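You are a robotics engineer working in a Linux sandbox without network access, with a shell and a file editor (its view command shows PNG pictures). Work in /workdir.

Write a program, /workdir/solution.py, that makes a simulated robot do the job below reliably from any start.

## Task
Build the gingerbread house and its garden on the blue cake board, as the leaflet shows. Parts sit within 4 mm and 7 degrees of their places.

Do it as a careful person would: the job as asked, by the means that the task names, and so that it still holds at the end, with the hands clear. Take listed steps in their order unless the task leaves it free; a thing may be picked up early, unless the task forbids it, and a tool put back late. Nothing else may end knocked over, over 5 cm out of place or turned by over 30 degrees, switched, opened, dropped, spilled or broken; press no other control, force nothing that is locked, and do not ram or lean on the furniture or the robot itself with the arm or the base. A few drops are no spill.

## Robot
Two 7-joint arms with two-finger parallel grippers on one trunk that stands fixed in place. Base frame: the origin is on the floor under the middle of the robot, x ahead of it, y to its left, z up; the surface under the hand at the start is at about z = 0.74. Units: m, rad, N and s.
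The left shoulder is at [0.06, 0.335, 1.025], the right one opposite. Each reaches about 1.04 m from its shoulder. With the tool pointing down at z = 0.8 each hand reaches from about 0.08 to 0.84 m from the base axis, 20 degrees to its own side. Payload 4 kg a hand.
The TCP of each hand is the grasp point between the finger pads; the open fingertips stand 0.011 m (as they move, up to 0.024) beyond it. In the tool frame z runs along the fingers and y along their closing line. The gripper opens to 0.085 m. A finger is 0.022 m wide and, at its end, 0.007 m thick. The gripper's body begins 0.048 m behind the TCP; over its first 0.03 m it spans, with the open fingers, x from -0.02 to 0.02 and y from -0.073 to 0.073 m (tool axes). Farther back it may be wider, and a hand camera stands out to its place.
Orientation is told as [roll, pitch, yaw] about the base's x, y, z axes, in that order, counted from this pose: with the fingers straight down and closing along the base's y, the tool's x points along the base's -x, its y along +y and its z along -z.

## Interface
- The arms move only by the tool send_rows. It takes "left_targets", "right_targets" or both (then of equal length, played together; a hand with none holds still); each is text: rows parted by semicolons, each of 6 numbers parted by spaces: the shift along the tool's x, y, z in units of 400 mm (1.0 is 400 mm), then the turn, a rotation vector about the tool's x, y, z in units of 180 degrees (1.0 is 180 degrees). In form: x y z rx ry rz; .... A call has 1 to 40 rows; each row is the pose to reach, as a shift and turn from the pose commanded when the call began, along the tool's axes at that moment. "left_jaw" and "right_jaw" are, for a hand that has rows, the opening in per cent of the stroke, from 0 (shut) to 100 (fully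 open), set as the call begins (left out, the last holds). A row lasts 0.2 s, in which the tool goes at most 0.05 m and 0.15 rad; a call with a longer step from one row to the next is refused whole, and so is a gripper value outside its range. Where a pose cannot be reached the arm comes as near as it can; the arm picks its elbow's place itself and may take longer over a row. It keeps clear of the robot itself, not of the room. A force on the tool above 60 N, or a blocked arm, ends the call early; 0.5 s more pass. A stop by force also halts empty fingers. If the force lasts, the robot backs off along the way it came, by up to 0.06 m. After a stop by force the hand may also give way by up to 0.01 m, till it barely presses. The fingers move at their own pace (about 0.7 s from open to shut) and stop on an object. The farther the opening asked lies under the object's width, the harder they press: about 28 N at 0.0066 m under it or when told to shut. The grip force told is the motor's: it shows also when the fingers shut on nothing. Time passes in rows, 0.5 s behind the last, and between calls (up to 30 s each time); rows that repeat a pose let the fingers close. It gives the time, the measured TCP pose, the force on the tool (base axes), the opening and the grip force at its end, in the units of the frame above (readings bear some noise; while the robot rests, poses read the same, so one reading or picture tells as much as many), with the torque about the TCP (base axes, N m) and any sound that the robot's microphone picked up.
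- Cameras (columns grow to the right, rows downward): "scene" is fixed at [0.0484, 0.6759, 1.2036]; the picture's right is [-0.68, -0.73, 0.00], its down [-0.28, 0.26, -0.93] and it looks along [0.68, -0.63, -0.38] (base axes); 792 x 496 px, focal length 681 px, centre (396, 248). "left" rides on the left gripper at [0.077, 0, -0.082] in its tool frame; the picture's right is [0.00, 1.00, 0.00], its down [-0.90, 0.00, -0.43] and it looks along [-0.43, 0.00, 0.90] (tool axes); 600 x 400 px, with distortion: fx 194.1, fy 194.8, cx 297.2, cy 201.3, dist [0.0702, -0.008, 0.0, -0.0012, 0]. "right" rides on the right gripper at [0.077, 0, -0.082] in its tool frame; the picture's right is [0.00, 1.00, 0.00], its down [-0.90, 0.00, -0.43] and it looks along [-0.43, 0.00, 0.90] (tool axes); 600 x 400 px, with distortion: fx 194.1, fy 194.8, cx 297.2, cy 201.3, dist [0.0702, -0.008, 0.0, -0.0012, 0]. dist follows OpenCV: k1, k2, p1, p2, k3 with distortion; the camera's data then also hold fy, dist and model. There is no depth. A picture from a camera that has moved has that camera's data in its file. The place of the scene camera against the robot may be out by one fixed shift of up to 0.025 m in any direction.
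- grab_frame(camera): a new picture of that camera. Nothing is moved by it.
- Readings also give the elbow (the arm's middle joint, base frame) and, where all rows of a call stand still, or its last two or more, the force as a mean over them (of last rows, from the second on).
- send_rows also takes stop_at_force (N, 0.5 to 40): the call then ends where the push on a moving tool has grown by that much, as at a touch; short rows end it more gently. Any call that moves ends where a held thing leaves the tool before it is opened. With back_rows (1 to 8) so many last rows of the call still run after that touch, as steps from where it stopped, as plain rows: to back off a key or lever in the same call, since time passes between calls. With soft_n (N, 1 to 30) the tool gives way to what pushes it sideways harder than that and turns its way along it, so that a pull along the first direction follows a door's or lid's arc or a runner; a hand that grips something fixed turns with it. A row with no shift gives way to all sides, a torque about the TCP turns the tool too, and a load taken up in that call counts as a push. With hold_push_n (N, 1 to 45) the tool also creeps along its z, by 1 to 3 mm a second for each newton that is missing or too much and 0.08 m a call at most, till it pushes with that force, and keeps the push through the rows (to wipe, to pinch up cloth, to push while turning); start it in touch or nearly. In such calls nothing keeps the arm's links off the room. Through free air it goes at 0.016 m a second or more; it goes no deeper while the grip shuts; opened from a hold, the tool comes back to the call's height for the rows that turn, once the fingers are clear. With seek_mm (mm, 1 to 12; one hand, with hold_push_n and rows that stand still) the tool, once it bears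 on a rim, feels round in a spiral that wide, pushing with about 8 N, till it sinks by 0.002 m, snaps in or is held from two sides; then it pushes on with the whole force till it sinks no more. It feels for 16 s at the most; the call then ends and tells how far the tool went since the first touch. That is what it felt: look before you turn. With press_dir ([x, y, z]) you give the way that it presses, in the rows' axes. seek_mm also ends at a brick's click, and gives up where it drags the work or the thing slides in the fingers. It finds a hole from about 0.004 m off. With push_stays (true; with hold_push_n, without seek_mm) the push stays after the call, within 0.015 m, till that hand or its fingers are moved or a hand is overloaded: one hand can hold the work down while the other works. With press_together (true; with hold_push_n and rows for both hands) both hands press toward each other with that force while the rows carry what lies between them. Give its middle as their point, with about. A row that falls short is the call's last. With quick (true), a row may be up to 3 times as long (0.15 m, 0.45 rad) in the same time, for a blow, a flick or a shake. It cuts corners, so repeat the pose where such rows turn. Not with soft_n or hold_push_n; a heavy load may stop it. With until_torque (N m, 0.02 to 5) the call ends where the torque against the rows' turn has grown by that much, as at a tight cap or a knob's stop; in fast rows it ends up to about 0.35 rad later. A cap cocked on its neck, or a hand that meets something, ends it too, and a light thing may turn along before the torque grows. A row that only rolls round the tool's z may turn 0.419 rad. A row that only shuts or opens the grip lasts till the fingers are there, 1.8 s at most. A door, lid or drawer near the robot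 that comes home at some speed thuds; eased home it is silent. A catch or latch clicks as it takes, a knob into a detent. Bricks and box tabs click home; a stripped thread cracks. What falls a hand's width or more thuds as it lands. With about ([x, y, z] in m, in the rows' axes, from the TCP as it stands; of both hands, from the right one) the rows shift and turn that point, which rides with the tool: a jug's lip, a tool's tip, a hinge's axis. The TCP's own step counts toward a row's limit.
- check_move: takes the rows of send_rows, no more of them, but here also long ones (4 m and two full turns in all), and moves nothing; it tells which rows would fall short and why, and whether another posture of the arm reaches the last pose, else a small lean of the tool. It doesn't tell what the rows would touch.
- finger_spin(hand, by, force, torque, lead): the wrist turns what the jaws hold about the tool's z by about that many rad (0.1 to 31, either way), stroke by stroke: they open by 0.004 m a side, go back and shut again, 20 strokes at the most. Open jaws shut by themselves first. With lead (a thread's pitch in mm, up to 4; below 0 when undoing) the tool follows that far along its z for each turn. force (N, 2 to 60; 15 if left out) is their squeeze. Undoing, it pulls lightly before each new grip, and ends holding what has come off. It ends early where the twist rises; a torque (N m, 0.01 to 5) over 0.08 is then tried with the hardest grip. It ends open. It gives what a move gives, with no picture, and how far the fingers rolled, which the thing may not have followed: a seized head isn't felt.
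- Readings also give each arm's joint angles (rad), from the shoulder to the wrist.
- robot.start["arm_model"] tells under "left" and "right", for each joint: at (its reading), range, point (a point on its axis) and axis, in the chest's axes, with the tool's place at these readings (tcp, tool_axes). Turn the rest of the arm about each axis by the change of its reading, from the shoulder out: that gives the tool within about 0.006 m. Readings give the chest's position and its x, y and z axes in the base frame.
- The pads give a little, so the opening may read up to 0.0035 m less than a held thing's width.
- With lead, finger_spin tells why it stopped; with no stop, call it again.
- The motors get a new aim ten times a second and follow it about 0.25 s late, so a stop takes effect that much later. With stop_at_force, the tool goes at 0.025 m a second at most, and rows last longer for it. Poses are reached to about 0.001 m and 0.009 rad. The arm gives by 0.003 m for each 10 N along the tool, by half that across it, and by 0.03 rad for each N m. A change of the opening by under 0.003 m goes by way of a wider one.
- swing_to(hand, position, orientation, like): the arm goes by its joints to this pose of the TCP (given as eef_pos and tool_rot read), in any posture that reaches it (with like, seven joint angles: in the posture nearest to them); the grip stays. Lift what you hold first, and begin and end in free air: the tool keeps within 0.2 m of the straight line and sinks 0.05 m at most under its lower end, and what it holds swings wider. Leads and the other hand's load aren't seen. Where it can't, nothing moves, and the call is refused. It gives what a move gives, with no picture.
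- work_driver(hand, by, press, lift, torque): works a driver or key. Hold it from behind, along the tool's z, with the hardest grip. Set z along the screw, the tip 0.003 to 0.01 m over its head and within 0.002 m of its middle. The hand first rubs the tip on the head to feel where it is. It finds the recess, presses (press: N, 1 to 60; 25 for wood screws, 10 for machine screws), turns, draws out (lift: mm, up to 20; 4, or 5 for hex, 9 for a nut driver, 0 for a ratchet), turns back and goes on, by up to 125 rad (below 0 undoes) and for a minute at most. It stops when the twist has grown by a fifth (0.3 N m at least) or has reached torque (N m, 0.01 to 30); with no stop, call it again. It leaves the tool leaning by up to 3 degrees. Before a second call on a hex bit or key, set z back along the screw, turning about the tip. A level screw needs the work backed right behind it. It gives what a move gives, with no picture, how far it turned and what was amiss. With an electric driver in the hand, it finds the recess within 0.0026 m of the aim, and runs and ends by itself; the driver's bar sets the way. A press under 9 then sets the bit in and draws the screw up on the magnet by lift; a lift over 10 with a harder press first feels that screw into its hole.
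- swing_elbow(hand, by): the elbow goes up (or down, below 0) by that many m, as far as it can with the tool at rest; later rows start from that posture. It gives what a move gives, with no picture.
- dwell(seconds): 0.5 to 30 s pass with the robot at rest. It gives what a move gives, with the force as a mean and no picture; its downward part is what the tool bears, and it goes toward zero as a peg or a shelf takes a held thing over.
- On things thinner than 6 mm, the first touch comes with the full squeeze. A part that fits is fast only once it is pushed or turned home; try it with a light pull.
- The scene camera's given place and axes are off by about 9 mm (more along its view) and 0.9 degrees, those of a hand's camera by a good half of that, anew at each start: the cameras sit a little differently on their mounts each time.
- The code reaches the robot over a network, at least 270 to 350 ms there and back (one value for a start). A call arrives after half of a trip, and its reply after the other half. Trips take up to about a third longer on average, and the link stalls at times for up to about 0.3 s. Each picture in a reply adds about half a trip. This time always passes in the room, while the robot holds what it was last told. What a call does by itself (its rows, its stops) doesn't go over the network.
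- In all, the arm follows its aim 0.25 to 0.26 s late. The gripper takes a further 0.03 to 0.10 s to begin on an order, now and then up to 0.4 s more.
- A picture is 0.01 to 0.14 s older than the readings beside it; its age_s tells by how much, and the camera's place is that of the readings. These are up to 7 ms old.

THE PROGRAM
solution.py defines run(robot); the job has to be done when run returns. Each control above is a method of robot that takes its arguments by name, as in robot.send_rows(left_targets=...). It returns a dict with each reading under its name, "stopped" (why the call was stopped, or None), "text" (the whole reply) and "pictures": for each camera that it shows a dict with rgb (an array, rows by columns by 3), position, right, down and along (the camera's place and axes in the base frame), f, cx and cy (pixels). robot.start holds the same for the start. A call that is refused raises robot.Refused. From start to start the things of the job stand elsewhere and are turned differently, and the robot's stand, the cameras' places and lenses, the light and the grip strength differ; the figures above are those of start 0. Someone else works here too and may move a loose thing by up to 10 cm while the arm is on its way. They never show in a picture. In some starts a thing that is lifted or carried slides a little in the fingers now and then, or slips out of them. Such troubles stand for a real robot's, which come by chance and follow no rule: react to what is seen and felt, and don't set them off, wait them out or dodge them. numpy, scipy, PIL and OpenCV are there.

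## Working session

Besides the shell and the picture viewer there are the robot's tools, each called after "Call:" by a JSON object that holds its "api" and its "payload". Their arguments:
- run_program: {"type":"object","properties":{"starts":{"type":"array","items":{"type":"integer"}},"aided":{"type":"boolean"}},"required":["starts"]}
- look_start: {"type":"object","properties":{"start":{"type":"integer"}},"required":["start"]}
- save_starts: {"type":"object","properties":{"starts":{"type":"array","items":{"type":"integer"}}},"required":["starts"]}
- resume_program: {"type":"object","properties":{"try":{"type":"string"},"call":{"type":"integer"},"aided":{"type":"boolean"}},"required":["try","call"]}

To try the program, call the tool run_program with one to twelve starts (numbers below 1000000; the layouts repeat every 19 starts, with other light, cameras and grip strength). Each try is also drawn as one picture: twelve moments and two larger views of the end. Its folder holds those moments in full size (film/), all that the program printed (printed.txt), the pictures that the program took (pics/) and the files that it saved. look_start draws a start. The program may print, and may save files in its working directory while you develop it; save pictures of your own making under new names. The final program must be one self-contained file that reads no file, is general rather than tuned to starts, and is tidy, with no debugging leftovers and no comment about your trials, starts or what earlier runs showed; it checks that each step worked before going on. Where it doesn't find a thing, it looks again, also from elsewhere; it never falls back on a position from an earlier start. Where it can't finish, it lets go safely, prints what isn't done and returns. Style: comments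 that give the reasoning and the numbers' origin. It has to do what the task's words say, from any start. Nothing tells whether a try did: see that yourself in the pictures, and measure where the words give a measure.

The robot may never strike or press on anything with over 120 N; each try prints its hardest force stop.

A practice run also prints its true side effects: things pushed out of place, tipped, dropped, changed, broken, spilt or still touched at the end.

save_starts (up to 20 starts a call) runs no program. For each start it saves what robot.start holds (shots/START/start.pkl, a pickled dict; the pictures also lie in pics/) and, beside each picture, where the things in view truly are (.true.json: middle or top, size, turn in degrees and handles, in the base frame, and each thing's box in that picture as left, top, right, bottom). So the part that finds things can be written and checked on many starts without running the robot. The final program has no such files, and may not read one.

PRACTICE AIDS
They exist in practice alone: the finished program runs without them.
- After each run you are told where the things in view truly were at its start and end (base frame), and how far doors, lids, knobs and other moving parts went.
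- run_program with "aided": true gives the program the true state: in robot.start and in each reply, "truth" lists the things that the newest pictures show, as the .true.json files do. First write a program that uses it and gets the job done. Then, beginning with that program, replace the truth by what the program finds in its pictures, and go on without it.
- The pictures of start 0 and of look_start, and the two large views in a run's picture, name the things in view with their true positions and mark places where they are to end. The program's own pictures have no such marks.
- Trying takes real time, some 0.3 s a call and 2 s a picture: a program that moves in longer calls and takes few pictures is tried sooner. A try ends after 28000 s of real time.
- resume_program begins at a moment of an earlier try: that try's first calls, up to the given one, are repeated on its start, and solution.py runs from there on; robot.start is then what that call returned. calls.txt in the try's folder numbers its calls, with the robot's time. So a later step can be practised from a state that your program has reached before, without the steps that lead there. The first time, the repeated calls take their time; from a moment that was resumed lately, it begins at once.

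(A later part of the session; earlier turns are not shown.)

```bash
cd /workdir && cat src/00_head.py src/10_geometry.py src/20_shapes.py
```

```text
"""Builds the gingerbread house and its garden on the blue cake board.

The program keeps a model of every thing on the table and fits these models to the hand cameras'
pictures. For each step of the leaflet it plans a grasp that serves both at the part and at its
place (or a handover where none does), measures the held part against the board with both
cameras, lowers it by touch, and looks whether it sits before and after letting go.

Lengths are in mm and poses are 4 x 4 matrices; only the class Arm speaks the robot's units.
"""
import itertools
from contextlib import suppress
from functools import cached_property, lru_cache

import cv2
import numpy as np
from numpy.linalg import inv, norm
from scipy import ndimage
from scipy.spatial.transform import Rotation

RANDOM = np.random.default_rng(0)
X, Y, Z = np.eye(3)


class Trouble(Exception):
    """A step did not work out. The message says what was seen or felt; the point, if any, where things have changed."""

    def __init__(self, message, point=None):
        super().__init__(message)
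        self.point = point


# ------------------------------------------------------------------------------------ geometry

def unit(v):
    return v / np.maximum(norm(v, axis=-1, keepdims=True), 1e-9)


def dot(a, b):
    return np.einsum('...i,...i->...', a, b)


def pose(axes=np.eye(3), place=(0, 0, 0)):
    """A pose, or a stack of poses where the axes or the places are stacked."""
    result = np.zeros(np.broadcast_shapes(np.shape(axes)[:-2], np.shape(place)[:-1]) + (4, 4))
    result[..., :3, :3], result[..., :3, 3], result[..., 3, 3] = axes, place, 1
    return result


def shift(by):
    return pose(place=by)


def turn(vector):
    """The pose that turns about the origin by a rotation vector."""
    return pose(Rotation.from_rotvec(vector).as_matrix())


def spin(degrees, axis=Z):
    return turn(np.multiply.outer(np.radians(degrees), axis))


def frame(z, x, place=(0, 0, 0)):
    """The pose with this z axis and its x axis as near to x as can be."""
    z = unit(np.asarray(z, float))
    y = unit(np.cross(z, x))
    return pose(np.stack(np.broadcast_arrays(np.cross(y, z), y, z), -1), place)


def carried(by, points):
    """Points (n, 3) moved by a pose, or by each pose of a stack."""
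    return points @ np.swapaxes(by[..., :3, :3], -1, -2) + by[..., None, :3, 3]


def twist(step):
    """A pose as six numbers: its shift and its rotation vector."""
    return np.concatenate([step[..., :3, 3], Rotation.from_matrix(step[..., :3, :3]).as_rotvec()], -1)


def untwist(numbers):
    return shift(numbers[..., :3]) @ turn(numbers[..., 3:])


def ramp(value, zero, one):
    """Rises evenly from 0 to 1 between the two values."""
    return np.clip((value - zero) / (one - zero), 0, 1)


def spread(low, high, step):
    """The middles of equal cells, about a step wide, from low to high."""
    count = max(1, round(abs(high - low) / step))
    return low + (high - low) * (np.arange(count) + .5) / count


def along(line, step):
    """Points about a step apart on a polyline: places, directions and the length each stands for."""
    line = np.asarray(line, float)
    rows = []
    for a, b in zip(line, line[1:]):
        parts = spread(0, 1, step / norm(b - a))
        rows += [(a + t * (b - a), unit(b - a), norm(b - a) / len(parts)) for t in parts]
    return [np.array(column) for column in zip(*rows)]


def arc(centre, radius, first=0, last=360, count=13):
    angles = np.radians(np.linspace(first, last, count))
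    return [tuple(p) for p in centre + radius * np.c_[np.cos(angles), np.sin(angles)]]


def mirrored(half):
    """The whole of a symmetric line, from its right half."""
    return list(half) + [(-x, z) for x, z in half[::-1] if x]


def directions(count):
    """Unit vectors spread evenly over the sphere (a golden-angle spiral)."""
    z, angle = spread(-1, 1, 2 / count), 2.399963 * np.arange(count)
    return np.c_[np.sqrt(1 - z * z) * np.cos(angle), np.sqrt(1 - z * z) * np.sin(angle), z]


def table_of(rows, *names):
    """Stacks groups of rows into named columns; a group gives an array or one value per column."""
    columns = [[np.broadcast_to(value, (len(group[0]),) + ((3,) if name.endswith('3') else ()))
                for name, value in zip(names, group)] for group in rows]
    return {name.rstrip('3'): np.concatenate([group[k] for group in columns])
            for k, name in enumerate(names)}


# -------------------------------------------------------------------------------------- shapes

# What a surface looks like. ICING is a thin bright line; PLAIN is never looked for.
BISCUIT, GREEN, RED, BLUE, WOOD, WHITE, ICING, PLAIN = range(8)
SHARP, ROUND, LINE = range(3)
NONE = np.zeros(3)


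class Prism:
    """An outline (anticlockwise, in the two other axes) drawn out along an axis."""

    def __init__(self, outline, axis, low, high, face=PLAIN, side=None):
        self.outline, self.axis, self.ends = np.array(outline, float), axis, (low, high)
        self.face, self.side = face, face if side is None else side
        self.box = np.array([self.lift(self.outline.min(0), low), self.lift(self.outline.max(0), high)])

    def lift(self, flat, level=0.):
        return np.insert(np.asarray(flat, float), self.axis, level, axis=-1)

    def flat_distance(self, flat):
        """Distance of points in the outline's plane from the outline, below 0 inside."""
        edge = np.roll(self.outline, -1, 0) - self.outline
        away = flat[..., None, :] - self.outline
        foot = np.clip(dot(away, edge) / dot(edge, edge), 0, 1)
        distance = norm(away - foot[..., None] * edge, axis=-1).min(-1)
        crosses = (away[..., 1] < 0) != (away[..., 1] < edge[:, 1])
        left = (edge[:, 0] * away[..., 1] - edge[:, 1] * away[..., 0]) * edge[:, 1] > 0
        return np.where((crosses & left).sum(-1) % 2, -distance, distance)

    def distance(self, grid):
        flat = np.stack(np.meshgrid(*[g for k, g in enumerate(grid) if k != self.axis], indexing='ij'), -1)
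        across = np.expand_dims(self.flat_distance(flat), self.axis)
        level = np.ix_(*grid)[self.axis]
        beyond = np.maximum(self.ends[0] - level, level - self.ends[1])
        return np.where((across > 0) & (beyond > 0), np.hypot(across, beyond), np.maximum(across, beyond))

    def rim(self, step):
        flat, tangent, length = along([*self.outline, self.outline[0]], step)
        return flat, self.lift(tangent), self.lift(tangent[:, ::-1] * (1, -1)), length

    def patches(self, step):
        low, high = self.outline.min(0), self.outline.max(0)
        grid = np.array(list(itertools.product(*[spread(a, b, step) for a, b in zip(low, high)])))
        inner = grid[self.flat_distance(grid) < 0]
        for level, sign in zip(self.ends, (-1, 1)):
            yield self.lift(inner, level), self.lift((0, 0), sign), np.prod(high - low) / len(grid), self.face
        flat, _, outward, length = self.rim(step)
        levels = spread(*self.ends, step)
        for level in levels:
            yield self.lift(flat, level), outward, length * np.ptp(self.ends) / len(levels), self.side

    def corners(self, step):
        flat = np.vstack([self.outline, self.rim(step)[0]])
        return np.vstack([self.lift(flat, level) for level in self.ends])

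    def edges(self, step):
        flat, tangent, outward, _ = self.rim(step)
        for level, sign in zip(self.ends, (-1, 1)):
            at, normal = self.lift(flat, level), self.lift((0, 0), sign)
            if self.face == GREEN:      # the green coat ends 1.3 mm inside the biscuit's edge
                yield at - 1.3 * outward, tangent, normal, outward, 0, SHARP, GREEN, PLAIN
            yield at, tangent, normal, outward, 0, SHARP, PLAIN if self.face == GREEN else self.face, self.side
        after = unit(np.roll(self.outline, -1, 0) - self.outline)[:, ::-1] * (1, -1)
        before = np.roll(after, 1, 0)
        convex = before[:, 0] * after[:, 1] > before[:, 1] * after[:, 0]
        for level in spread(*self.ends, step):
            yield (self.lift(self.outline[convex], level), self.lift((0, 0), 1), self.lift(before[convex]),
                   self.lift(after[convex]), 0, SHARP, self.side, self.side)


def block(x, y, z, look=PLAIN):
    return Prism([(x[0], y[0]), (x[1], y[0]), (x[1], y[1]), (x[0], y[1])], 2, *z, look)


def peg(x, y, radius, z, look=PLAIN):
    return Prism(arc((x, y), radius)[:-1], 2, *z, look)


class Rod:
    """All within a radius of a line piece; with both ends alike it is a ball."""

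    def __init__(self, a, b, radius, look=PLAIN):
        self.a, self.b, self.radius, self.face = np.array(a, float), np.array(b, float), radius, look
        self.way, self.length = unit(self.b - self.a), norm(self.b - self.a)
        self.box = np.array([np.minimum(a, b) - radius, np.maximum(a, b) + radius])

    def distance(self, grid):
        away = np.stack(np.meshgrid(*grid, indexing='ij'), -1) - self.a
        return norm(away - np.clip(away @ self.way, 0, self.length)[..., None] * self.way, axis=-1) - self.radius

    def patches(self, step):
        count = max(12, round(4 * np.pi * (self.radius / step) ** 2))
        out = directions(count)
        centres = np.where((out @ self.way > 0)[:, None], self.b, self.a)
        yield centres + self.radius * out, out, 4 * np.pi * self.radius ** 2 / count, self.face
        if self.length:
            angles = spread(0, 360, min(60, np.degrees(step / self.radius)))
            out = (frame(self.way, self.way[::-1] + (1, 2, 3)) @ spin(angles))[:, :3, 0]
            for centre, _, length in zip(*along([self.a, self.b], step)):
                yield centre + self.radius * out, out, length * 2 * np.pi * self.radius / len(out), self.face

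    def corners(self, step):
        return np.vstack([group[0] for group in self.patches(step)])

    def edges(self, step):
        """A round thing's outline lies a radius beside its axis, square to the line of sight."""
        ways = directions(round(2 * np.pi * self.radius / step) + 2)
        for end, outward in ((self.a, -self.way), (self.b, self.way)):
            yield np.tile(end, (len(ways), 1)), ways, outward, NONE, self.radius, ROUND, self.face, self.face
        for side in (-1, 1) if self.length else ():
            yield along([self.a, self.b], step)[0], side * self.way, NONE, NONE, self.radius, ROUND, self.face, self.face


class Shape:
    """Solids and icing lines, with what is needed to see, avoid and grasp them."""

    def __init__(self, name, solids, icing=(), alike=(np.eye(4),), step=3, cell=1, far=15):
        self.name, self.solids, self.icing, self.alike = name, solids, icing, np.array(alike)
        self.step, self.cell, self.far = step, cell, far    # of edge points; of the distance grid; how far that reaches
        boxes = np.array([solid.box for solid in solids])
        self.box = np.array([boxes[:, 0].min(0), boxes[:, 1].max(0)])
        self.middle, self.radius = self.box.mean(0), norm(self.box[1] - self.box[0]) / 2
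        self.keys = self.corners = np.array(list(itertools.product(*self.box.T)))   # a pose's error is told at the keys

    @cached_property
    def field(self):
        grid = [np.arange(low - self.far, high + self.far + self.cell, self.cell) for low, high in self.box.T]
        field = np.full([len(g) for g in grid], self.far, np.float16)
        for solid in self.solids:
            near = tuple(slice(*np.searchsorted(g, (low - self.far, high + self.far)))
                         for g, (low, high) in zip(grid, solid.box.T))
            field[near] = np.minimum(field[near], solid.distance([g[n] for g, n in zip(grid, near)]))
        return field

    def distance(self, points):
        """Distance of points (in the shape's frame) from its surface, below 0 inside."""
        index = ((points - self.box[0] + self.far) / self.cell + .5).astype(int)
        return self.field.take(np.ravel_multi_index(np.moveaxis(index, -1, 0), self.field.shape, 'clip')).astype(float)

    def blocks(self, eye, points):
        """Which lines from the eye to the points pass through the shape."""
        rays = points - eye + 1e-9
        lengths = norm(rays, axis=1)
        near, far = (self.box[0] - eye) / rays, (self.box[1] - eye) / rays
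        enter = np.maximum(np.minimum(near, far).max(1), 40 / lengths)      # from outside the camera's case
        leave = np.minimum(np.maximum(near, far).min(1), 1 - 1.5 / lengths)
        counts = np.maximum(np.ceil((leave - enter) * lengths / (2 * self.cell)), 0).astype(int)
        ray = np.repeat(np.arange(len(points)), counts)
        share = (np.arange(len(ray)) - (np.cumsum(counts) - counts)[ray] + .5) / counts[ray]
        tried = eye + rays[ray] * (enter[ray] + share * (leave - enter)[ray])[:, None]
        return np.bincount(ray[self.distance(tried) < -.6 * self.cell], minlength=len(points)) > 0

    def lines(self, step):
        """Icing on the first solid's faces: places, tangents, normals and lengths."""
        plate = self.solids[0]
        for line, sides in self.icing:
            flat, tangent, length = along(line, step)
            for sign in sides:
                yield plate.lift(flat, plate.ends[sign > 0] + sign * .5), plate.lift(tangent), sign * Y, length

    @cached_property
    def edges(self):
        rows = [group for solid in self.solids if solid.face != PLAIN for group in solid.edges(self.step)]
        rows += [(at, tangent, normal, NONE, 0, LINE, ICING, ICING) for at, tangent, normal, _ in self.lines(self.step)]
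        return table_of(rows, 'at3', 'tangent3', 'first3', 'second3', 'radius', 'kind', 'look', 'other')

    @lru_cache(None)
    def patches(self, step, icing=True):
        """Bits of the outer surface, with their normals, areas and looks."""
        rows = [group for solid in self.solids for group in solid.patches(step)]
        # Icing counts as 4 mm wide, twice what it is, since it tells the plates apart.
        rows += [(at, normal, 4 * length, ICING) for at, _, normal, length in self.lines(step) if icing]
        found = table_of(rows, 'at3', 'normal3', 'area', 'look')
        outer = self.distance(found['at'] + 1.5 * self.cell * found['normal']) > .3
        return {name: column[outer] for name, column in found.items()}

    @lru_cache(None)
    def sample(self, count):
        """So many patches that have a look, each standing for the same area: places, normals, looks, that area."""
        patches = self.patches(self.step)
        area = np.cumsum(patches['area'] * (patches['look'] != PLAIN))
        taken = np.searchsorted(area, (np.arange(count) + RANDOM.random(count)) / count * area[-1])
        return *(patches[name][taken].astype(np.float32) for name in ('at', 'normal')), patches['look'][taken], area[-1] / count

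    @cached_property
    def skin(self):
        """Points on the surface, too close together for a 7 mm plate to pass between them."""
        return np.vstack([self.patches(6)['at']] + [s.corners(6) for s in self.solids if isinstance(s, Prism)])

    def apart(self, a, b):
        """How far two poses of the shape differ, at the worst point; poses that look alike count as one."""
        return norm(carried(a @ self.alike, self.keys) - carried(b, self.keys), axis=-1).max(-1).min()


# The kit, measured in calibrated close pictures. A plate is 7 mm thick along its y, its foot's
# middle is the origin and z is up. Slots are 9 mm wide.

def plate(name, half, icing=(), face=BISCUIT):
    lines = [(line, (-1, 1)) for line in icing]
    return Shape(name, [Prism(mirrored(half), 1, -3.5, 3.5, face, BISCUIT)], lines, spin([0, 180]))


def gable(name, doorway, icing):
    half = doorway + [(31.5, 2), (31.5, 28), (40.5, 28), (40.5, 2), (42.5, 0), (52, 0), (52, 29), (63, 43.8),
                      (58.6, 48), (54.3, 43.7), (0, 98)]
    return plate(name, half, icing + [mirrored([(28.5, 60), (0, 88.5)])])


def picket(x):
    return [(x + 6.7, 20.5), (x + 6.7, 28), (x, 36), (x - 6.7, 28), (x - 6.7, 20.5)]


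def zigzag(x, side):
    return [(x + 3 * (-1) ** k, side * (16 + 7 * k)) for k in range(7)]


WALL = plate('wall', [(60, 0), (60, 56), (48.5, 56), (46.5, 54), (46.5, 28), (37.5, 28), (37.5, 54), (35.5, 56)],
             [[(s * x, 15.5), (s * x, 37.5)] for s in (-1, 1) for x in (7, 17, 27)]
             + [[(s * 7, z), (s * 27, z)] for s in (-1, 1) for z in (15.5, 26.5, 37.5)])
DOOR = gable('door gable', [(0, 40), (8.5, 36), (12, 28), (12, 0), (29.5, 0)],
             [mirrored([(16.3, 1), (16.3, 28), (11.5, 39), (0, 43.5)]), arc((0, 62), 8.3)])
WINDOW = gable('window gable', [(29.5, 0)], [arc((0, 39.5), 14), [(-14, 39.5), (14, 39.5)], [(0, 25.5), (0, 53.5)]])
TIERS = [(28, 0), (28, 3), (17, 25), (23.5, 25), (12.5, 46), (18.5, 46)]
FORKED = plate('forked tree half', TIERS + [(10, 64), (6.5, 64), (4.5, 62), (4.5, 32)], face=GREEN)
POINTED = plate('pointed tree half', [(4.5, 32), (4.5, 2), (6.5, 0)] + TIERS + [(8.5, 67), (13, 67), (0, 94)], face=GREEN)
FENCE = plate('fence', [(40, 0)] + picket(33.3)[1:] + picket(11.1),
              [[(-37, 13.7), (37, 13.7)]] + [[(x, 9.5), (x, 29)] for x in (-33.3, -11.1, 11.1, 33.3)])
GATE = plate('gate', [(20, 0), (20, 34), (11, 41.5), (0, 45)])
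ROOF = Shape('roof panel', [Prism(mirrored([(37.5, -62), (37.5, 62)]), 1, -3.5, 3.5, BISCUIT),
                            Rod((0, 4.5, 0), (0, 12.5, 0), 8, RED)],
             [(zigzag(x, side), (1,)) for x in range(-30, 31, 15) for side in (-1, 1)], spin([0, 180], Y))
CHIMNEY = Shape('chimney', [Prism(mirrored([(0, 15), (15, 0), (18.5, 0), (19, 7.5), (11, 16), (11, 42)]), 1, -12, 12, BISCUIT),
                            block((-12, 12), (-13, 13), (42, 46), WHITE)], alike=spin([0, 180]))
LOLLIPOP = Shape('lollipop', [Rod((0, 0, 52), (0, 0, 52), 11.6, RED), Rod((0, 0, 3), (0, 0, 42), 3, WHITE)],
                 alike=spin(np.arange(0, 360, 15)), step=2)
LOLLIPOP.keys = np.array([(0, 0, 0), (0, 0, 52.)])
BALL = Shape('ball', LOLLIPOP.solids[:1], step=2)
PARTS = [WALL, DOOR, WINDOW, ROOF, CHIMNEY, FORKED, POINTED, LOLLIPOP, GATE, FENCE]


def cake_board():
    """The board: origin in the middle of its top, x along its length, the fence on the side of -y."""
    outline = sum((arc((133.2 * i, 83.3 * j), 14, a, a + 90, 4)
                   for i, j, a in ((1, 1, 0), (-1, 1, 90), (-1, -1, 180), (1, -1, 270))), [])
    solids = [Prism(outline, 2, -12, 0, BLUE, PLAIN)]

    def channel(x, y, way, spans, stop):
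        """Two rows of icing beads 6.8 mm to either side of a plate's place, and a stop at each end."""
        middle, across = np.array((x, y, 3.9)), np.cross(Z, way)
        for side in (-1, 1):
            for span in spans:
                solids.append(Rod(*(middle + side * 6.8 * across + np.outer(span, way)), 2.5, WHITE))
            solids.append(Rod(*(middle + side * stop * way + np.outer((-3, 3), across)), 2.5, WHITE))

    channel(0, -80, X, [(-16, 16)], 23.3)
    for side in (-1, 1):
        channel(36 * side, 25, Y, [(-30, 30)], 63.3)
        channel(90 * side, -80, X, [(-36, 36)], 43.3)
        channel(108 * side, 30, X, [(-26.2, -12), (12, 26.2)], 31.3)
        solids.append(peg(80 * side, -35, 7.7, (0, 13.2), WHITE))
    return Shape('cake board', solids, step=6)


BOARD = cake_board()
# For a first fit: only the edges of the blue that no row of beads runs beside.
BARE_BOARD = Shape('cake board', BOARD.solids[:1], step=6)
BARE_BOARD.edges = {name: column[BARE_BOARD.edges['at'][:, 1] > -60] for name, column in BARE_BOARD.edges.items()}


def rails(x, y):
    """The two strips of wood between which plates stand in a rack."""
    return [block(x, sorted((y + 4.3 * side, y + 9.3 * side)), (0, 8)) for side in (-1, 1)]


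# The two racks, with the origin on their tops, and where the kit's standing parts come in them.
RACK = Shape('rack', [block((-177.5, 72.5), (-29.5, 229.5), (-8, 0), WOOD)]
             + [strip for y in (0, 65, 130, 195) for strip in rails((-174, 70), y)], step=8)
TRAY = Shape('tray', [block((-36.5, 213.5), (-34.5, 273.5), (-8, 0), WOOD), *rails((-32, 32), 0), *rails((-33, 211), 70)]
             + [block((-33, 211), (y - 4, y + 4), (0, 10)) for y in (168, 241)]
             + [peg(x, 0, 9, (0, 18)) for x in (120, 180)], step=8)
PACKED = {RACK: [(shape, shift((x, 65 * row, 0)))
                 for x, column in ((0, (WALL, WALL, DOOR, WINDOW)), (-135, (FORKED, FORKED, POINTED, POINTED)))
                 for row, shape in enumerate(column)],
          TRAY: [(GATE, shift((0, 0, 0))), (FENCE, shift((26, 70, 0))), (FENCE, shift((150, 70, 0)))]}
BASES = [BOARD, BARE_BOARD, RACK, TRAY]

# The leaflet's steps, with each part's place on the board; within a step the order is free. The places
# follow from the beads and the parts' sizes: a roof panel lies on the gables' slopes, against their hooks.
STEPS = [[(WALL, shift((36 * side, 25, 0)) @ spin(90)) for side in (-1, 1)],
         [(DOOR, shift((0, -17, 0))), (WINDOW, shift((0, 67, 0)))],
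         [(ROOF, shift((30.3 * side, 25, 72.7)) @ spin(45 * side, Y) @ spin(90, X)) for side in (-1, 1)],
         [(CHIMNEY, shift((0, 25, 92.9)))],
         [(FORKED, shift((108 * side, 30, 0))) for side in (-1, 1)],
         [(POINTED, shift((108 * side, 30, 0)) @ spin(90)) for side in (-1, 1)],
         [(LOLLIPOP, shift((80 * side, -35, 0))) for side in (-1, 1)],
         [(GATE, shift((0, -80, 0)))] + [(FENCE, shift((90 * side, -80, 0))) for side in (-1, 1)]]


# The hand behind its fingers, in the tool frame: its body, the wrist and the cameras.
PALM = Shape('hand', [block((-20, 20), (-36, 36), (-95, -52)), peg(0, 0, 40, (-150, -92)), peg(0, 0, 47, (-350, -150)),
                      block((-58, -30), (-20, 20), (-120, -78)), block((35, 87), (-45, 45), (-162, -138)),
                      Prism([(30, -130), (82, -124), (100, -90), (70, -80), (58, -106), (30, -112)], 1, -22, 22)])


def gripper(width):
    """The hand in the tool frame at about this opening."""
    return linkage(4 * max(round(width / 4), 0))


@lru_cache(None)
def linkage(width):
    """Each finger hangs on a four-bar linkage with 57.5 mm links."""
    a = width / 2
    tip = fingertip(width)
    elbow = np.array([57 + 5 * a / 42.5, -65 - 24 * a / 42.5])
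    links = [(8, -78), (31, -92), elbow + (3, -7), elbow + (8, 0), (a + 32, tip - 48), (a + 16, tip - 38),
             (a + 3, tip - 38), (a + 1, tip - 46)]
    profiles = [([(a, tip - 38), (a + 7.5, tip - 38), (a + 7.5, tip), (a, tip)], 11),
                ([(a + 7.5, tip - 38), (a + 16, tip - 38), (a + 13, tip - 7), (a + 7.5, tip - 5)], 8), (links, 20)]
    solids = [Prism((np.array(outline) * (side, 1))[::side], 0, -half, half)
              for outline, half in profiles for side in (-1, 1)]
    hand = Shape('hand', solids + PALM.solids, cell=2, far=30)
    hand.skin = hand.skin[(hand.skin[:, 2] > -100) | (np.arange(len(hand.skin)) % 3 == 0)]      # the wrist is smooth
    return hand


def fingertip(width):
    """How far the fingers reach beyond the TCP: 11 mm when open, 24 mm when shut."""
    return np.sqrt(57.5 ** 2 - (width / 2 - 5.7) ** 2) - 33.1
```

```bash
cd /workdir && cat src/70_scene.py
```

```text
# --------------------------------------------------------------------------------------- scene

# Each hand's first look round, as the left one makes it: the TCP, the camera's bearing from it and the
# tool's lean away from the robot. All are above the leaflet's top and, together, show each spot twice.
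SURVEY = [((450, 170, 1010), 270, 0), ((620, 330, 1020), 270, 0), ((470, 450, 1010), 280, 0), ((640, 420, 1020), 20, 0),
          ((490, 380, 1010), 90, 0), ((620, 170, 1030), 90, 25), ((500, -20, 1020), 90, 10)]
TABLE_ZONE = (280, -750), (1020, 750)
KIT = [WALL, DOOR, WINDOW, ROOF, FORKED, POINTED, FENCE, GATE, LOLLIPOP, WALL, ROOF, FORKED, POINTED, FENCE, LOLLIPOP, CHIMNEY]


class Scene:
    """What stands on the table, and the ways to find it out."""

    def __init__(self, robot):
        self.arms = left, right = Arm(robot, 'left'), Arm(robot, 'right')
        left.other, right.other = right, left
        self.table, self.bodies, self.known = 740, [], False
        self.board = self.first_place = None

    def things(self, *but):
        return [(body.shape, body.pose) for body in self.bodies if body.arm is None and body not in but]

    def parts(self):
        """The parts that no hand holds."""
        return [body for body in self.bodies if body.shape in PARTS and body.arm is None]

    def missing(self):
        shapes = [body.shape for body in self.bodies]
        return [shape for k, shape in enumerate(KIT) if KIT[:k].count(shape) >= shapes.count(shape)]

    def nearer_arm(self, point):
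        """The arm that is to look at a point: one with a free hand, and of two the nearer."""
        return min(self.arms, key=lambda arm: (arm.held is not None, norm(arm.shoulder - point)))

    def reach(self, arm, goal):
        """Takes the tool to a pose by a free way; returns False if there is none."""
        for _ in range(3):
            legs = arm.route(goal, self.things(), self.table)
            if legs is None or arm.travel(legs):
                return legs is not None
            self.unwind()
        return False

    def go(self, arm, goal):
        """Takes the tool to a pose; the other arm makes room if it must and holds nothing."""
        if not (self.reach(arm, goal) or self.park(arm.other) and self.reach(arm, goal)):
            raise Trouble(f'the {arm.name} arm has no free way')

    def home(self, arm):
        """A place on the arm's own side, high above everything."""
        return frame(-Z, X, (400, 600 * arm.side, 980))

    def park(self, arm):
        """Takes an empty hand home, after the other if that is in its way; returns whether it moved."""
        def homeward(arm):
            home = self.home(arm)
            legs = not arm.held and norm((arm.tool - home)[:3, 3]) > 20 and arm.route(home, self.things(), self.table)
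            return legs and arm.travel(legs)

        went = homeward(arm)
        return bool(homeward(arm.other) and homeward(arm) if went is None else went)

    def make_room(self, arm, busy):
        """Sends the other hand away if it is in the way of the arm at these poses."""
        if not len(self.clear(arm.other, arm.other.tool[None], self.table, busy)):
            self.park(arm.other)

    def unwind(self):
        """Gets both arms back into the posture that all plans are made for."""
        for arm in self.arms:
            if arm.wound():
                with suppress(Trouble):
                    self.park(arm.other)
                    self.park(arm)
                arm.swing(self.home(arm))

    def survey(self):
        views = []
        for arm in self.arms:
            if not arm.held:
                self.park(arm.other)
                for place, bearing, lean in SURVEY:
                    tool = shift(np.multiply(place, (1, arm.side, 1))) @ spin(-lean, Y) @ spin(bearing * arm.side) @ frame(-Z, X)
                    if self.reach(arm, tool):
                        arm.jaws(85)
                        views.append(arm.picture())
        return views

    def viewpoints(self, arm, target, near, far, floor, busy=None):
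        """Tool poses that are free and have the target in the part of the picture that the fingers leave open.

        They keep clear of the other arm at the busy poses, if given. Those that are easy to get to come first.
        """
        count = 3000
        turns = frame(RANDOM.normal(0, .55, (count, 3)) * (1, 1, 0) - Z, RANDOM.normal(size=(count, 3)))
        rays = unit(RANDOM.uniform((-.8, -.55, 1), (.8, 0, 1), (count, 3))) * RANDOM.uniform(near, far, (count, 1))
        tools = shift(target - carried(turns @ arm.mount.pose, rays[:, None])[:, 0]) @ turns
        _, _, bend, roll = arm.posture(tools)
        effort = arm.strain(tools) / 2 + abs(roll - arm.joints[6]) / 3 + ramp(bend, .8, .5) + RANDOM.uniform(0, 2, count)
        effort[(tools[:, 2, 3] < floor + 25) | (bend < .45) | arm.crossed(tools, busy)] = np.inf
        return self.clear(arm, tools[np.argsort(effort)[:min(300, np.isfinite(effort).sum())]], floor, busy)

    def clear(self, arm, tools, floor, busy=None):
        """Those of the tool poses that have more than the margins, and from which neither arm traps the other."""
        tools = tools[~arm.crossed(tools, busy)]
        for every in (11, 2):
            tools = tools[np.all(arm.room(tools, self.things(), floor, every, busy) > MARGINS + (2, 4, 15), axis=1)]
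        return tools

    def visit(self, arm, tools):
        """Takes a picture from the first of these poses that the arm gets to."""
        for tool in tools[:8]:
            if np.array_equal(tool, arm.tool) or self.reach(arm, tool):
                return arm.picture()
        raise Trouble(f'the {arm.name} hand finds no place to look from')

    def look_round(self, arm, target, near, views):
        """Looks at a point from as different a side and with as different a turn of the hand as can be.

        Since it is not known where things are, the hand stays higher than a gable, or than a lost part on the roof.
        """
        self.park(arm.other)
        roofed = self.missing() and any(body.shape is ROOF and body.seat is not None for body in self.parts())
        floor = self.table + (150 if roofed else 110)
        tools = self.viewpoints(arm, target, near, 1.45 * near, floor)
        if len(tools) < 5:
            tools = np.concatenate([tools, self.viewpoints(arm, target, 1.4 * near, 2.5 * near, floor)])
        new = [np.min([norm(eye[:3, 3] - view.camera[:3, 3]) / near + norm(eye[:3, :3] - view.camera[:3, :3]) / 2
                       for view in views if view.arm is arm] or [0]) for eye in tools @ arm.mount.pose]
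        return self.visit(arm, tools[np.argsort(np.negative(new), kind='stable')])

    def look_at(self, arm, body, busy=None, stay=False):
        """Looks at a body from where a picture adds most to what is known of it; that may be where the hand is."""
        if busy is None:
            self.park(arm.other)
        near = 90 + .6 * body.shape.radius
        tools = self.viewpoints(arm, body.middle(), near, near + 90, self.table + 20, busy)[:25]
        if len(tools) < 10:
            tools = np.concatenate([tools, self.viewpoints(arm, body.middle(), near + 60, near + 250, self.table + 20, busy)[:15]])
        if stay:
            tools = np.concatenate([self.clear(arm, arm.tool[None], self.table, busy), tools])
        blurs = [foreseen(arm.view(tool), body, self.bodies) for tool in tools]
        return self.visit(arm, tools[np.argsort(blurs * np.linspace(1, 1.3, len(tools)))])

    def inspect(self, arm, body, sharp, views=(), busy=None):
        """Looks at a part till its pose is known to so many mm, three times at most; returns the views."""
        views, known = list(views), (body.pose, body.doubt)
        for count in range(3):
            views.append(self.look_at(arm, body, busy, stay=not any(view.arm is arm for view in views)))
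            hint, (body.pose, body.doubt) = body.pose if count else None, known
            seen = measure(body, views, self.bodies, hint)
            if seen and blur_of(body.shape, body.doubt) < sharp * (1 + .4 * count):
                break
            if not seen:
                self.audit(views[-1:])
        if not seen:
            raise Trouble(f'the {body.shape.name} is not seen where it should be', body.middle())
        return views

    def audit(self, views):
        """Makes sure that no part has left its place; 150 square pixels are about a tenth of a fence seen from near."""
        for body in self.parts():
            colours, area = credit(body, views, self.bodies)
            if colours < -.55 and area > 150:
                raise Trouble(f'the {body.shape.name} is no longer where it was', body.middle())

    def over(self, base, at, point, rim=0):
        """Whether a point is over the board or a rack at this pose."""
        return np.all(abs(carried(inv(at), point[None])[0] - base.shape.middle)[:2] < np.ptp(base.shape.box, axis=0)[:2] / 2 + rim)

    def carry(self, base, before):
        """Takes along what stood on the board or a rack when that has moved."""
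        for body in self.parts():
            if self.over(base, before, body.middle()):
                body.pose = base.pose @ inv(before) @ body.pose

    def follow(self, base, views):
        """Fits the board or a rack anew, since a touch may shift it; returns False if it is not there."""
        before = base.pose
        base.loosen((3, 3, .4), (.001, .001, .02))
        shown, share = fit(views, [base], self.bodies)[0]
        if share < .45 or shown < 30:
            base.pose = before
        self.carry(base, before)
        return share >= .45 or shown < 30

    def calibrate(self, views):
        """Fits the board and both cameras' mounts together; the board may lie either way round."""
        mounts = [arm.mount for arm in self.arms]
        results = []
        for at in self.board.pose @ spin([0, 180]):
            for shape, reaches in ((BARE_BOARD, (24, 16, 12, 8, 5, 3)), (BOARD, (4, 3, 2, 2))):
                board = Body(shape, at, spreads((20, 20, 3), (.003, .003, .1)))
                for mount in mounts:
                    mount.pose, mount.doubt = MOUNT if shape is BARE_BOARD else mount.pose, spreads((6, 6, 9), .012)
                _, share = fit(views, [board], [], reaches, mounts)[0]
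                at = board.pose
            results.append((share, at, [mount.pose for mount in mounts]))
        share, self.board.pose, poses = max(results, key=lambda result: result[0])
        for mount, at in zip(mounts, poses):
            mount.pose = at
        for view in views:
            view.wobble.pose = np.eye(4)
        return share > .65

    def explore(self):
        """Finds the board, the cameras' true places, the leaflet, the racks and all parts."""
        self.bodies = []
        views = self.survey()
        self.board = search_base(BARE_BOARD, views, [], self.table)
        if not self.board:
            raise Trouble('the cake board is not to be seen')
        self.board.shape, centre = BOARD, self.board.pose[:3, 3]
        # Till it is found, the leaflet is taken to stand right behind the board.
        self.bodies = [leaflet(shift((carried(self.board.pose, BOARD.keys)[:, 0].max(), centre[1], self.table)), 400)]
        close = []
        for arm in self.arms[::-1]:
            for _ in range(4):
                close.append(self.look_round(arm, centre, 190, close))
        if not self.calibrate(close + nearest_views(views, centre, 4)):
            raise Trouble('the cake board does not look as it should')
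        self.first_place, self.table = self.board.pose[:3, 3], self.board.pose[2, 3] - 12.5
        views += close
        card = find_leaflet(nearest_views(views, centre + (220, 0, 100), 12), self.table)
        for arm in self.arms * 3:
            if not card:
                views.append(self.look_round(arm, centre + (220, 0, 100), 300, views))
                card = find_leaflet(nearest_views(views, centre + (220, 0, 100), 20), self.table)
        self.bodies = [self.board, card or self.bodies[0]]
        for rack, packed in PACKED.items():
            found = search_base(rack, views, self.bodies, self.table)
            if found:
                self.bodies += [found] + [Body(shape, found.pose @ at) for shape, at in packed]
        self.update(views)
        self.known = True

    def recount(self, point):
        """Brings all poses up to date and finds what is missing, looking ever farther from the point."""
        spots = [point] + [body.middle() for body in self.bodies if body.shape in BASES]
        views = []
        for spot in [point, None, *spots]:
            if spot is None:
                views += self.survey()
            else:
                arm = self.nearer_arm(spot + RANDOM.normal(0, 100, 3) * bool(views))
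                for _ in range(3):
                    views.append(self.look_round(arm, spot * (1, 1, 0) + (self.table + 20) * Z, 210, views))
            views = views[-24:]
            if self.update(views, point if spot is None else spot):
                return
        if self.missing():
            raise Trouble(f'the {self.missing()[0].name} is not to be seen', point)

    def update(self, views, point=None):
        """Fits all that the pictures show, and searches them for the parts that they do not bear out.

        A loose part at the point must be borne out even if little of it can be seen. Returns whether
        that is so and no part is missing.
        """
        for base in [body for body in self.bodies if body.shape in BASES]:
            near = nearest_views(views, base.middle(), 5)
            if len(near) > 1 and not self.follow(base, near):
                before, found = base.pose, search_base(base.shape, views, [], self.table)
                if found and norm((found.pose - before)[:3, 3]) < 150:
                    base.pose = found.pose
                    self.carry(base, before)
        unsure = []
        suspects = [body for body in self.parts() if point is not None and body.seat is None and norm(body.middle() - point) < 10]
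        for body in self.parts():
            near = nearest_views(views, body.middle(), 4)
            if body in suspects or credit(body, near, self.bodies)[1] > 150:
                body.loosen(*((2, .03) if body.seat is None else (1.2, .02)))
                if not measure(body, near, self.bodies):
                    unsure += [body] if credit(body, near, self.bodies)[0] > 0 else []
                    self.bodies.remove(body)
        # Near the point a part may lie on top of others; elsewhere it lies on the table or a rack.
        for low, high, height in ([] if point is None else [(point[:2] - 200, point[:2] + 200, 145)]) + [(*TABLE_ZONE, 50)]:
            for shape in self.missing():
                body = search(shape, views, self.bodies, (*low, self.table + 4), (*high, self.table + height), self.table)
                self.bodies += [body] if body else []
        # Colours hardly tell a part that has fallen into its place from its neighbours there; its edges do.
        for shape, place in sum(STEPS, []):
            at = self.board.pose @ place
            if shape in self.missing() and all(shape.apart(body.pose, at) > 20 for body in self.parts() if body.shape is shape):
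                body = Body(shape, at, spreads(3, .05))
                if measure(body, nearest_views(views, body.middle(), 4), self.bodies) and shape.apart(body.pose, at) < 12:
                    self.bodies.append(body)
        for body in unsure:     # too unclear to fit, but its colours are there, and it is nowhere else
            self.bodies += [body] if body.shape in self.missing() else []
        return not self.missing() and not any(body in unsure and body in self.bodies for body in suspects)
```

```bash
cd /workdir && sed -n 1,250p src/80_job.py
```

```text
# ----------------------------------------------------------------------------------------- job

HANDOVER = 3    # the cost of a handover, in the units of the grasps' costs
AIMLESS = 30    # and that of taking a part with no plan for the rest


class Job(Scene):
    """Takes the parts to their places."""

    def __init__(self, robot):
        super().__init__(robot)
        self.fewest, self.failures = np.inf, 0      # the fewest open places so far, and the troubles since
        self.attempts = 0                           # to pass a part on since it was gripped
        self.draws = []                             # how far left of its middle the board was gripped to draw it
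        self.hemmed = None                          # the part for whose sake its neighbours are being taken away

    def misfit(self, body, place):
        """How far a part is from a place on the board; 1 is the task's limit of 4 mm or 7 degrees.

        A lollipop either stands upright in its ring or leans on it by a little over 7 degrees. Its
        ball, which is then 6 mm aside, tells which far better than its thin stick does.
        """
        errors = inv(self.board.pose @ place @ body.shape.alike) @ body.place()
        points = np.array([NONE, body.shape.middle])
        if body.shape is LOLLIPOP:
            foot, ball = norm(carried(errors[0], LOLLIPOP.keys) - LOLLIPOP.keys, axis=1)
            return max(foot / 10, ball / 4)
        angles = np.degrees(norm(twist(errors)[:, 3:], axis=1))
        return np.maximum(norm(carried(errors, points) - points, axis=-1).max(1) / 4, angles / 7).min()

    def open_places(self):
        """For each step its places that have no part yet, the farthest first. A part once accepted has all the limit."""
        for body in self.parts():
            body.seat = next((place for step in STEPS for shape, place in step if shape is body.shape
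                              and self.misfit(body, place) < (1.1 if body.seat is place else .9)), None)
        return [sorted([(shape, place) for shape, place in step if not any(body.seat is place for body in self.parts())],
                       key=lambda pair: -(self.board.pose @ pair[1])[0, 3]) for step in STEPS]

    def recount(self, point):
        """Also looks closely at each part that is near its place but seems not to sit; far pictures may mislead."""
        super().recount(point)
        for (shape, place), body in itertools.product(sum(self.open_places(), []), self.parts()):
            if body.shape is shape and body.seat is None and self.misfit(body, place) < 2.5:
                body.loosen(2.5, .05)
                self.inspect(self.nearer_arm(body.middle()), body, .7)
                body.seat = place if self.misfit(body, place) < 1 else None

    def holder(self):
        return next((arm for arm in self.arms if arm.held), None)

    # Planning.

    def sites(self, shape, poses, but, wider=0):
        return {arm: Site(arm, shape, poses, self.things(but), self.table, grasps(shape), wider) for arm in self.arms}

    def sources(self, body):
        """Where each arm can take a part. A standing plate may be leaned a little by the fingers, for more reach."""
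        standing = body.shape not in (ROOF, CHIMNEY, LOLLIPOP) and body.pose[2, 2] > .99 and body.seat is None
        leans = np.array([0, -3, 3, -6, 6] if standing else [0])
        return self.sites(body.shape, body.pose @ spin(leans, X), body, 2 * body.shape.box[1, 2] * np.radians(abs(leans)))

    def choose(self, shape, sources, targets):
        """The cost, number and arm of the best grasp: one that serves at the place too, else one that allows a handover."""
        grips, widths, own = grasps(shape)

        def varied(size):
            return own + size * (1 + unit(grips[:, :3, 2] + grips[:, :3, 3] / 60) @ unit(RANDOM.normal(size=3)))

        costs = varied(min(self.failures, 3) / 2)       # what has failed is tried otherwise
        plans = [(*cheapest(costs, [source, targets[arm]]), arm) for arm, source in sources.items()]
        for size, (arm, source) in itertools.product((0, 1.5, 3, 3, 5), sources.items()):
            if min(plan[0] for plan in plans) > HANDOVER + 2 + size and np.isfinite(source.least).any():
                cost, last = cheapest(varied(size), [targets[arm.other]])
                if cost < np.inf:
                    cost, first = cheapest(costs, [source, Meeting(shape, grips[last], widths[last])], 400)
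                    plans.append((cost + HANDOVER + own[last] + targets[arm.other].cost(last), first, arm))
        if min(plan[0] for plan in plans) == np.inf:
            plans = [(*cheapest(costs + AIMLESS, [source]), arm) for arm, source in sources.items()]
        return min(plans, key=lambda plan: plan[0])

    def easiest(self, body, holds, things, floor):
        """The cost, number and site of the best of these grasps of a body, whatever is to follow."""
        sites = [Site(arm, body.shape, body.pose[None], things, floor, holds) for arm in self.arms]
        costs = holds[2] + RANDOM.uniform(0, min(self.failures, 3), len(holds[2]))
        return min([(*cheapest(costs, [site]), site) for site in sites], key=lambda plan: plan[0])

    def hemmer(self, body, holds):
        """The part that must go first so that a hand gets at this one, of the latest step that helps; or None."""
        near = [other for other in self.parts() if other is not body and norm(other.middle() - body.middle()) < 130]
        near.sort(key=lambda other: -PARTS.index(other.shape) if other.seat is not None else -np.inf)
        return next((other for count, other in enumerate(near, 1)
                     if self.easiest(body, holds, self.things(body, *near[:count]), self.table)[0] < np.inf), None)

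    def landing(self, arm, goals):
        """What it costs to put the held part at one of the poses as it now lies in the hand, the best pose and its lift.

        Where the hand has no room otherwise, the part goes in 2 degrees aslant; all slots have that much play.
        """
        for poses in (goals, np.concatenate([goals @ spin(lean, X) for lean in (-2, 2)])):
            site = Site(arm, arm.held.shape, poses, self.things(), self.table, (inv(arm.held.pose)[None], [arm.width]))
            if site.cost(0) < np.inf:
                break
        return site.cost(0), poses[site.best[0][1]], site.lift

    def spots(self, count):
        """Random points on the table; it surely lies between the corners of the board and the racks."""
        corners = np.vstack([carried(body.pose, body.shape.keys) for body in self.bodies if body.shape in BASES])
        a, b = RANDOM.choice(corners, (2, count))
        return (a + (b - a) * RANDOM.uniform(.1, .9, (count, 1))) * (1, 1, 0) + self.table * Z

    def stations(self, giver, grip, width):
        """Yields poses of the giver's tool at which the other hand can take over: low, and not above the board."""
        count, body, taker = 20000, giver.held, giver.other
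        second = body.pose @ grip
        places = self.spots(count) + np.outer(RANDOM.uniform(70, 260, count), Z)
        turns = frame(RANDOM.normal(0, .35, (count, 3)) - Z, RANDOM.normal(size=(count, 3)), places)
        tools = turns @ inv(frame(Z + second[:3, 2], second[:3, 2], carried(body.pose, body.shape.middle[None])[0]))
        cost = sum(np.maximum(arm.strain(at), arm.strain(backed(at, 1.5))) for arm, at in ((giver, tools), (taker, tools @ second)))
        cost += (places[:, 2] - self.table) / 150 + ramp(norm((places - self.board.pose[:3, 3])[:, :2], axis=1), 200, 100)
        for tool in tools[np.argsort(cost)[:min(600, np.isfinite(cost).sum())]]:
            seconds = backed(tool @ second, [0, 1])
            rooms = giver.room(backed(tool, [0, 1]), self.things(), self.table, 2, seconds).min(0)
            least = min(rooms[0], gap(gripper(opening(width)), seconds, self.things(), self.table, 2).min())
            if least > 14 and rooms[2] > 40 and not giver.crossed(tool[None], seconds)[0]:
                yield tool

    # Handling.

    def expect_slide(self, arm):
        """The pads keep a part from moving across them, but it may have slid or turned between them."""
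        pads = inv(arm.held.pose) @ shift((0, 0, fingertip(arm.width) - 8))
        arm.held.doubt = seen_from(pads, spreads((4, 1, 4), (.06, .12, .06)))

    def take(self, arm, body, grip, width, wider=0, lean=np.eye(4)):
        """Shuts the hand on a part, looking on the way whether it is still there."""
        before, views = body.place(), []
        arm.jaws(opening(width + wider))
        for share in (2.5, 1):
            tool = arm.within(backed(before @ lean @ grip, share))
            if share == 1 or arm.strain(tool) < np.inf and arm.room(tool[None], self.things(), self.table)[0, 0] > 12:
                self.go(arm, tool)
                views = [arm.picture()]
                self.audit(views)
        body.doubt = body.doubt + seen_from(shift(body.shape.middle), spreads(1, .01))
        seen = measure(body, views, self.bodies) or credit(body, views, self.bodies)[0] > .2
        if not seen or body.shape.apart(body.place(), before) > 4:
            raise Trouble(f'the {body.shape.name} is not where the hand was to take it', body.middle())
        tool = body.place() @ lean @ grip
        arm.settle(backed(tool))
        try:
            if not arm.line(tool, 5, stop_at_force=7):
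                arm.settle(tool)
            elif norm((arm.tool - tool)[:3, 3]) < 2.5:      # a fingertip is on the table
                arm.line(shift(1.5 * Z) @ arm.tool)
            else:
                raise Trouble(f'the hand met something on its way to the {body.shape.name}', body.middle())
            arm.jaws(0)
            if not -4 < arm.width - width < 2.5:
                raise Trouble(f'the fingers shut to {arm.width:.1f} mm on the {body.shape.name}, not {width:.1f}', body.middle())
        except Trouble:
            arm.jaws(opening(width + wider))
            arm.line(backed(tool), 8)
            raise
        off = (inv(arm.tool) @ tool)[:3, 3] * (1, 0, 1)     # the fingers centre the part between them
        arm.held, body.arm, body.pose, body.seat = body, arm, shift(off) @ inv(grip), None
        self.expect_slide(arm)
        self.attempts = 0

    def let_go(self, arm, at_first=0):
        """Opens the hand, at first by only so many mm, and draws it back."""
        body, arm.held, width = arm.held, None, arm.width
        if body.arm is arm:
            body.arm, body.pose = None, body.place()
        arm.jaws(width + at_first)
        arm.jaws(opening(width + 1))
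        if arm.line(backed(arm.tool), 6):
            raise Trouble(f'the {arm.name} hand met something as it left the {body.shape.name}', body.middle())

    def seize(self, body, site, k):
        """Takes a body by grasp k of a site."""
        twin = site.best[k][1]
        self.make_room(site.arm, shift(np.outer((0, 1), site.lift)) @ site.tools[twin, k])
        self.take(site.arm, body, site.grips[k], site.widths[k], site.wider[twin], inv(body.pose) @ site.poses[twin])

    def pick(self, bodies, goals, depth=0):
        """Takes up the one of these like parts that is easiest to bring to one of the goals.

        A fallen part is taken in any way that holds it, and one that is hemmed in is first freed of a neighbour.
        """
        shape, plans = bodies[0].shape, []
        for body in bodies:
            if blur_of(shape, body.doubt) > 1.2:
                body.loosen(3, .06)
                self.inspect(self.nearer_arm(body.middle()), body, .8)
            sources = self.sources(body)
            cost, k, arm = self.choose(shape, sources, self.sites(shape, goals, body))
            plans.append((cost, k, sources[arm], body))
            if cost < 2:
                break
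        cost, k, site, body = min(plans, key=lambda plan: plan[0])
        neighbour = self.blocker(shape, body.pose, [body], unit(site.lift))
        if not neighbour and (cost > AIMLESS + 6 or cost > 8 and self.failures > 3):
            holds = rough_grasps(shape, body.pose, self.arms)
            rough = self.easiest(body, holds, self.things(body), self.table)
            if rough[0] < cost - AIMLESS or rough[0] < np.inf and self.failures > 3 and RANDOM.random() < .5:
                cost, k, site = rough
            neighbour = cost == np.inf and self.hemmer(body, holds)
        if neighbour and depth < 3:
            self.hemmed = self.hemmed or body
            return self.pick([neighbour], self.board.pose @ self.aside(neighbour) @ neighbour.shape.alike, depth + 1)
        if cost == np.inf:
            raise Trouble(f'no hand can take the {shape.name} where it lies', body.middle())
        self.seize(body, site, k)
        if site.arm.line(shift(site.lift) @ site.arm.tool, 6):
            raise Trouble(f'the {shape.name} does not come free')

    def hand_over(self, giver, grip, width):
        body, taker = giver.held, giver.other
        self.park(taker)
        if not any(self.reach(giver, tool) for tool in itertools.islice(self.stations(giver, grip, width), 5)):
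            raise Trouble(f'there is no room to hand the {body.shape.name} over')
        self.expect_slide(giver)
        self.inspect(taker, body, .7, [giver.picture()])
        tool = body.place() @ grip
        if Meeting(body.shape, inv(body.pose), giver.width).room(grip, width) > 1 and taker.strain(backed(tool, [0, 1])).max() < np.inf:
            self.take(taker, body, grip, width)
            self.let_go(giver)

    def put(self, arm, place, exact):
        """Holds the part over its place, measures it against the board, lowers it by touch and lets go if it sits."""
        body, eye = arm.held, arm.other

        def stops(goals):
            cost, goal, lift = self.landing(arm, goals)
            if cost == np.inf:
                raise Trouble(f'the {body.shape.name} cannot be set down as it lies in the hand')
            tool = goal @ inv(body.pose)
            return np.array([shift(lift) @ tool, tool, backed(tool)])

        busy = stops(self.board.pose @ place @ body.shape.alike)
        self.make_room(arm, busy)
        self.go(arm, busy[0])
        self.expect_slide(arm)
        if exact or self.attempts < 6:
            views = self.inspect(eye, body, .65, [arm.picture()], busy)
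            self.audit(views)
            if not self.follow(self.board, views):
                raise Trouble('the cake board is not where it was', self.board.middle())
            # Fitted together, part and board share what is left of the cameras' errors.
```

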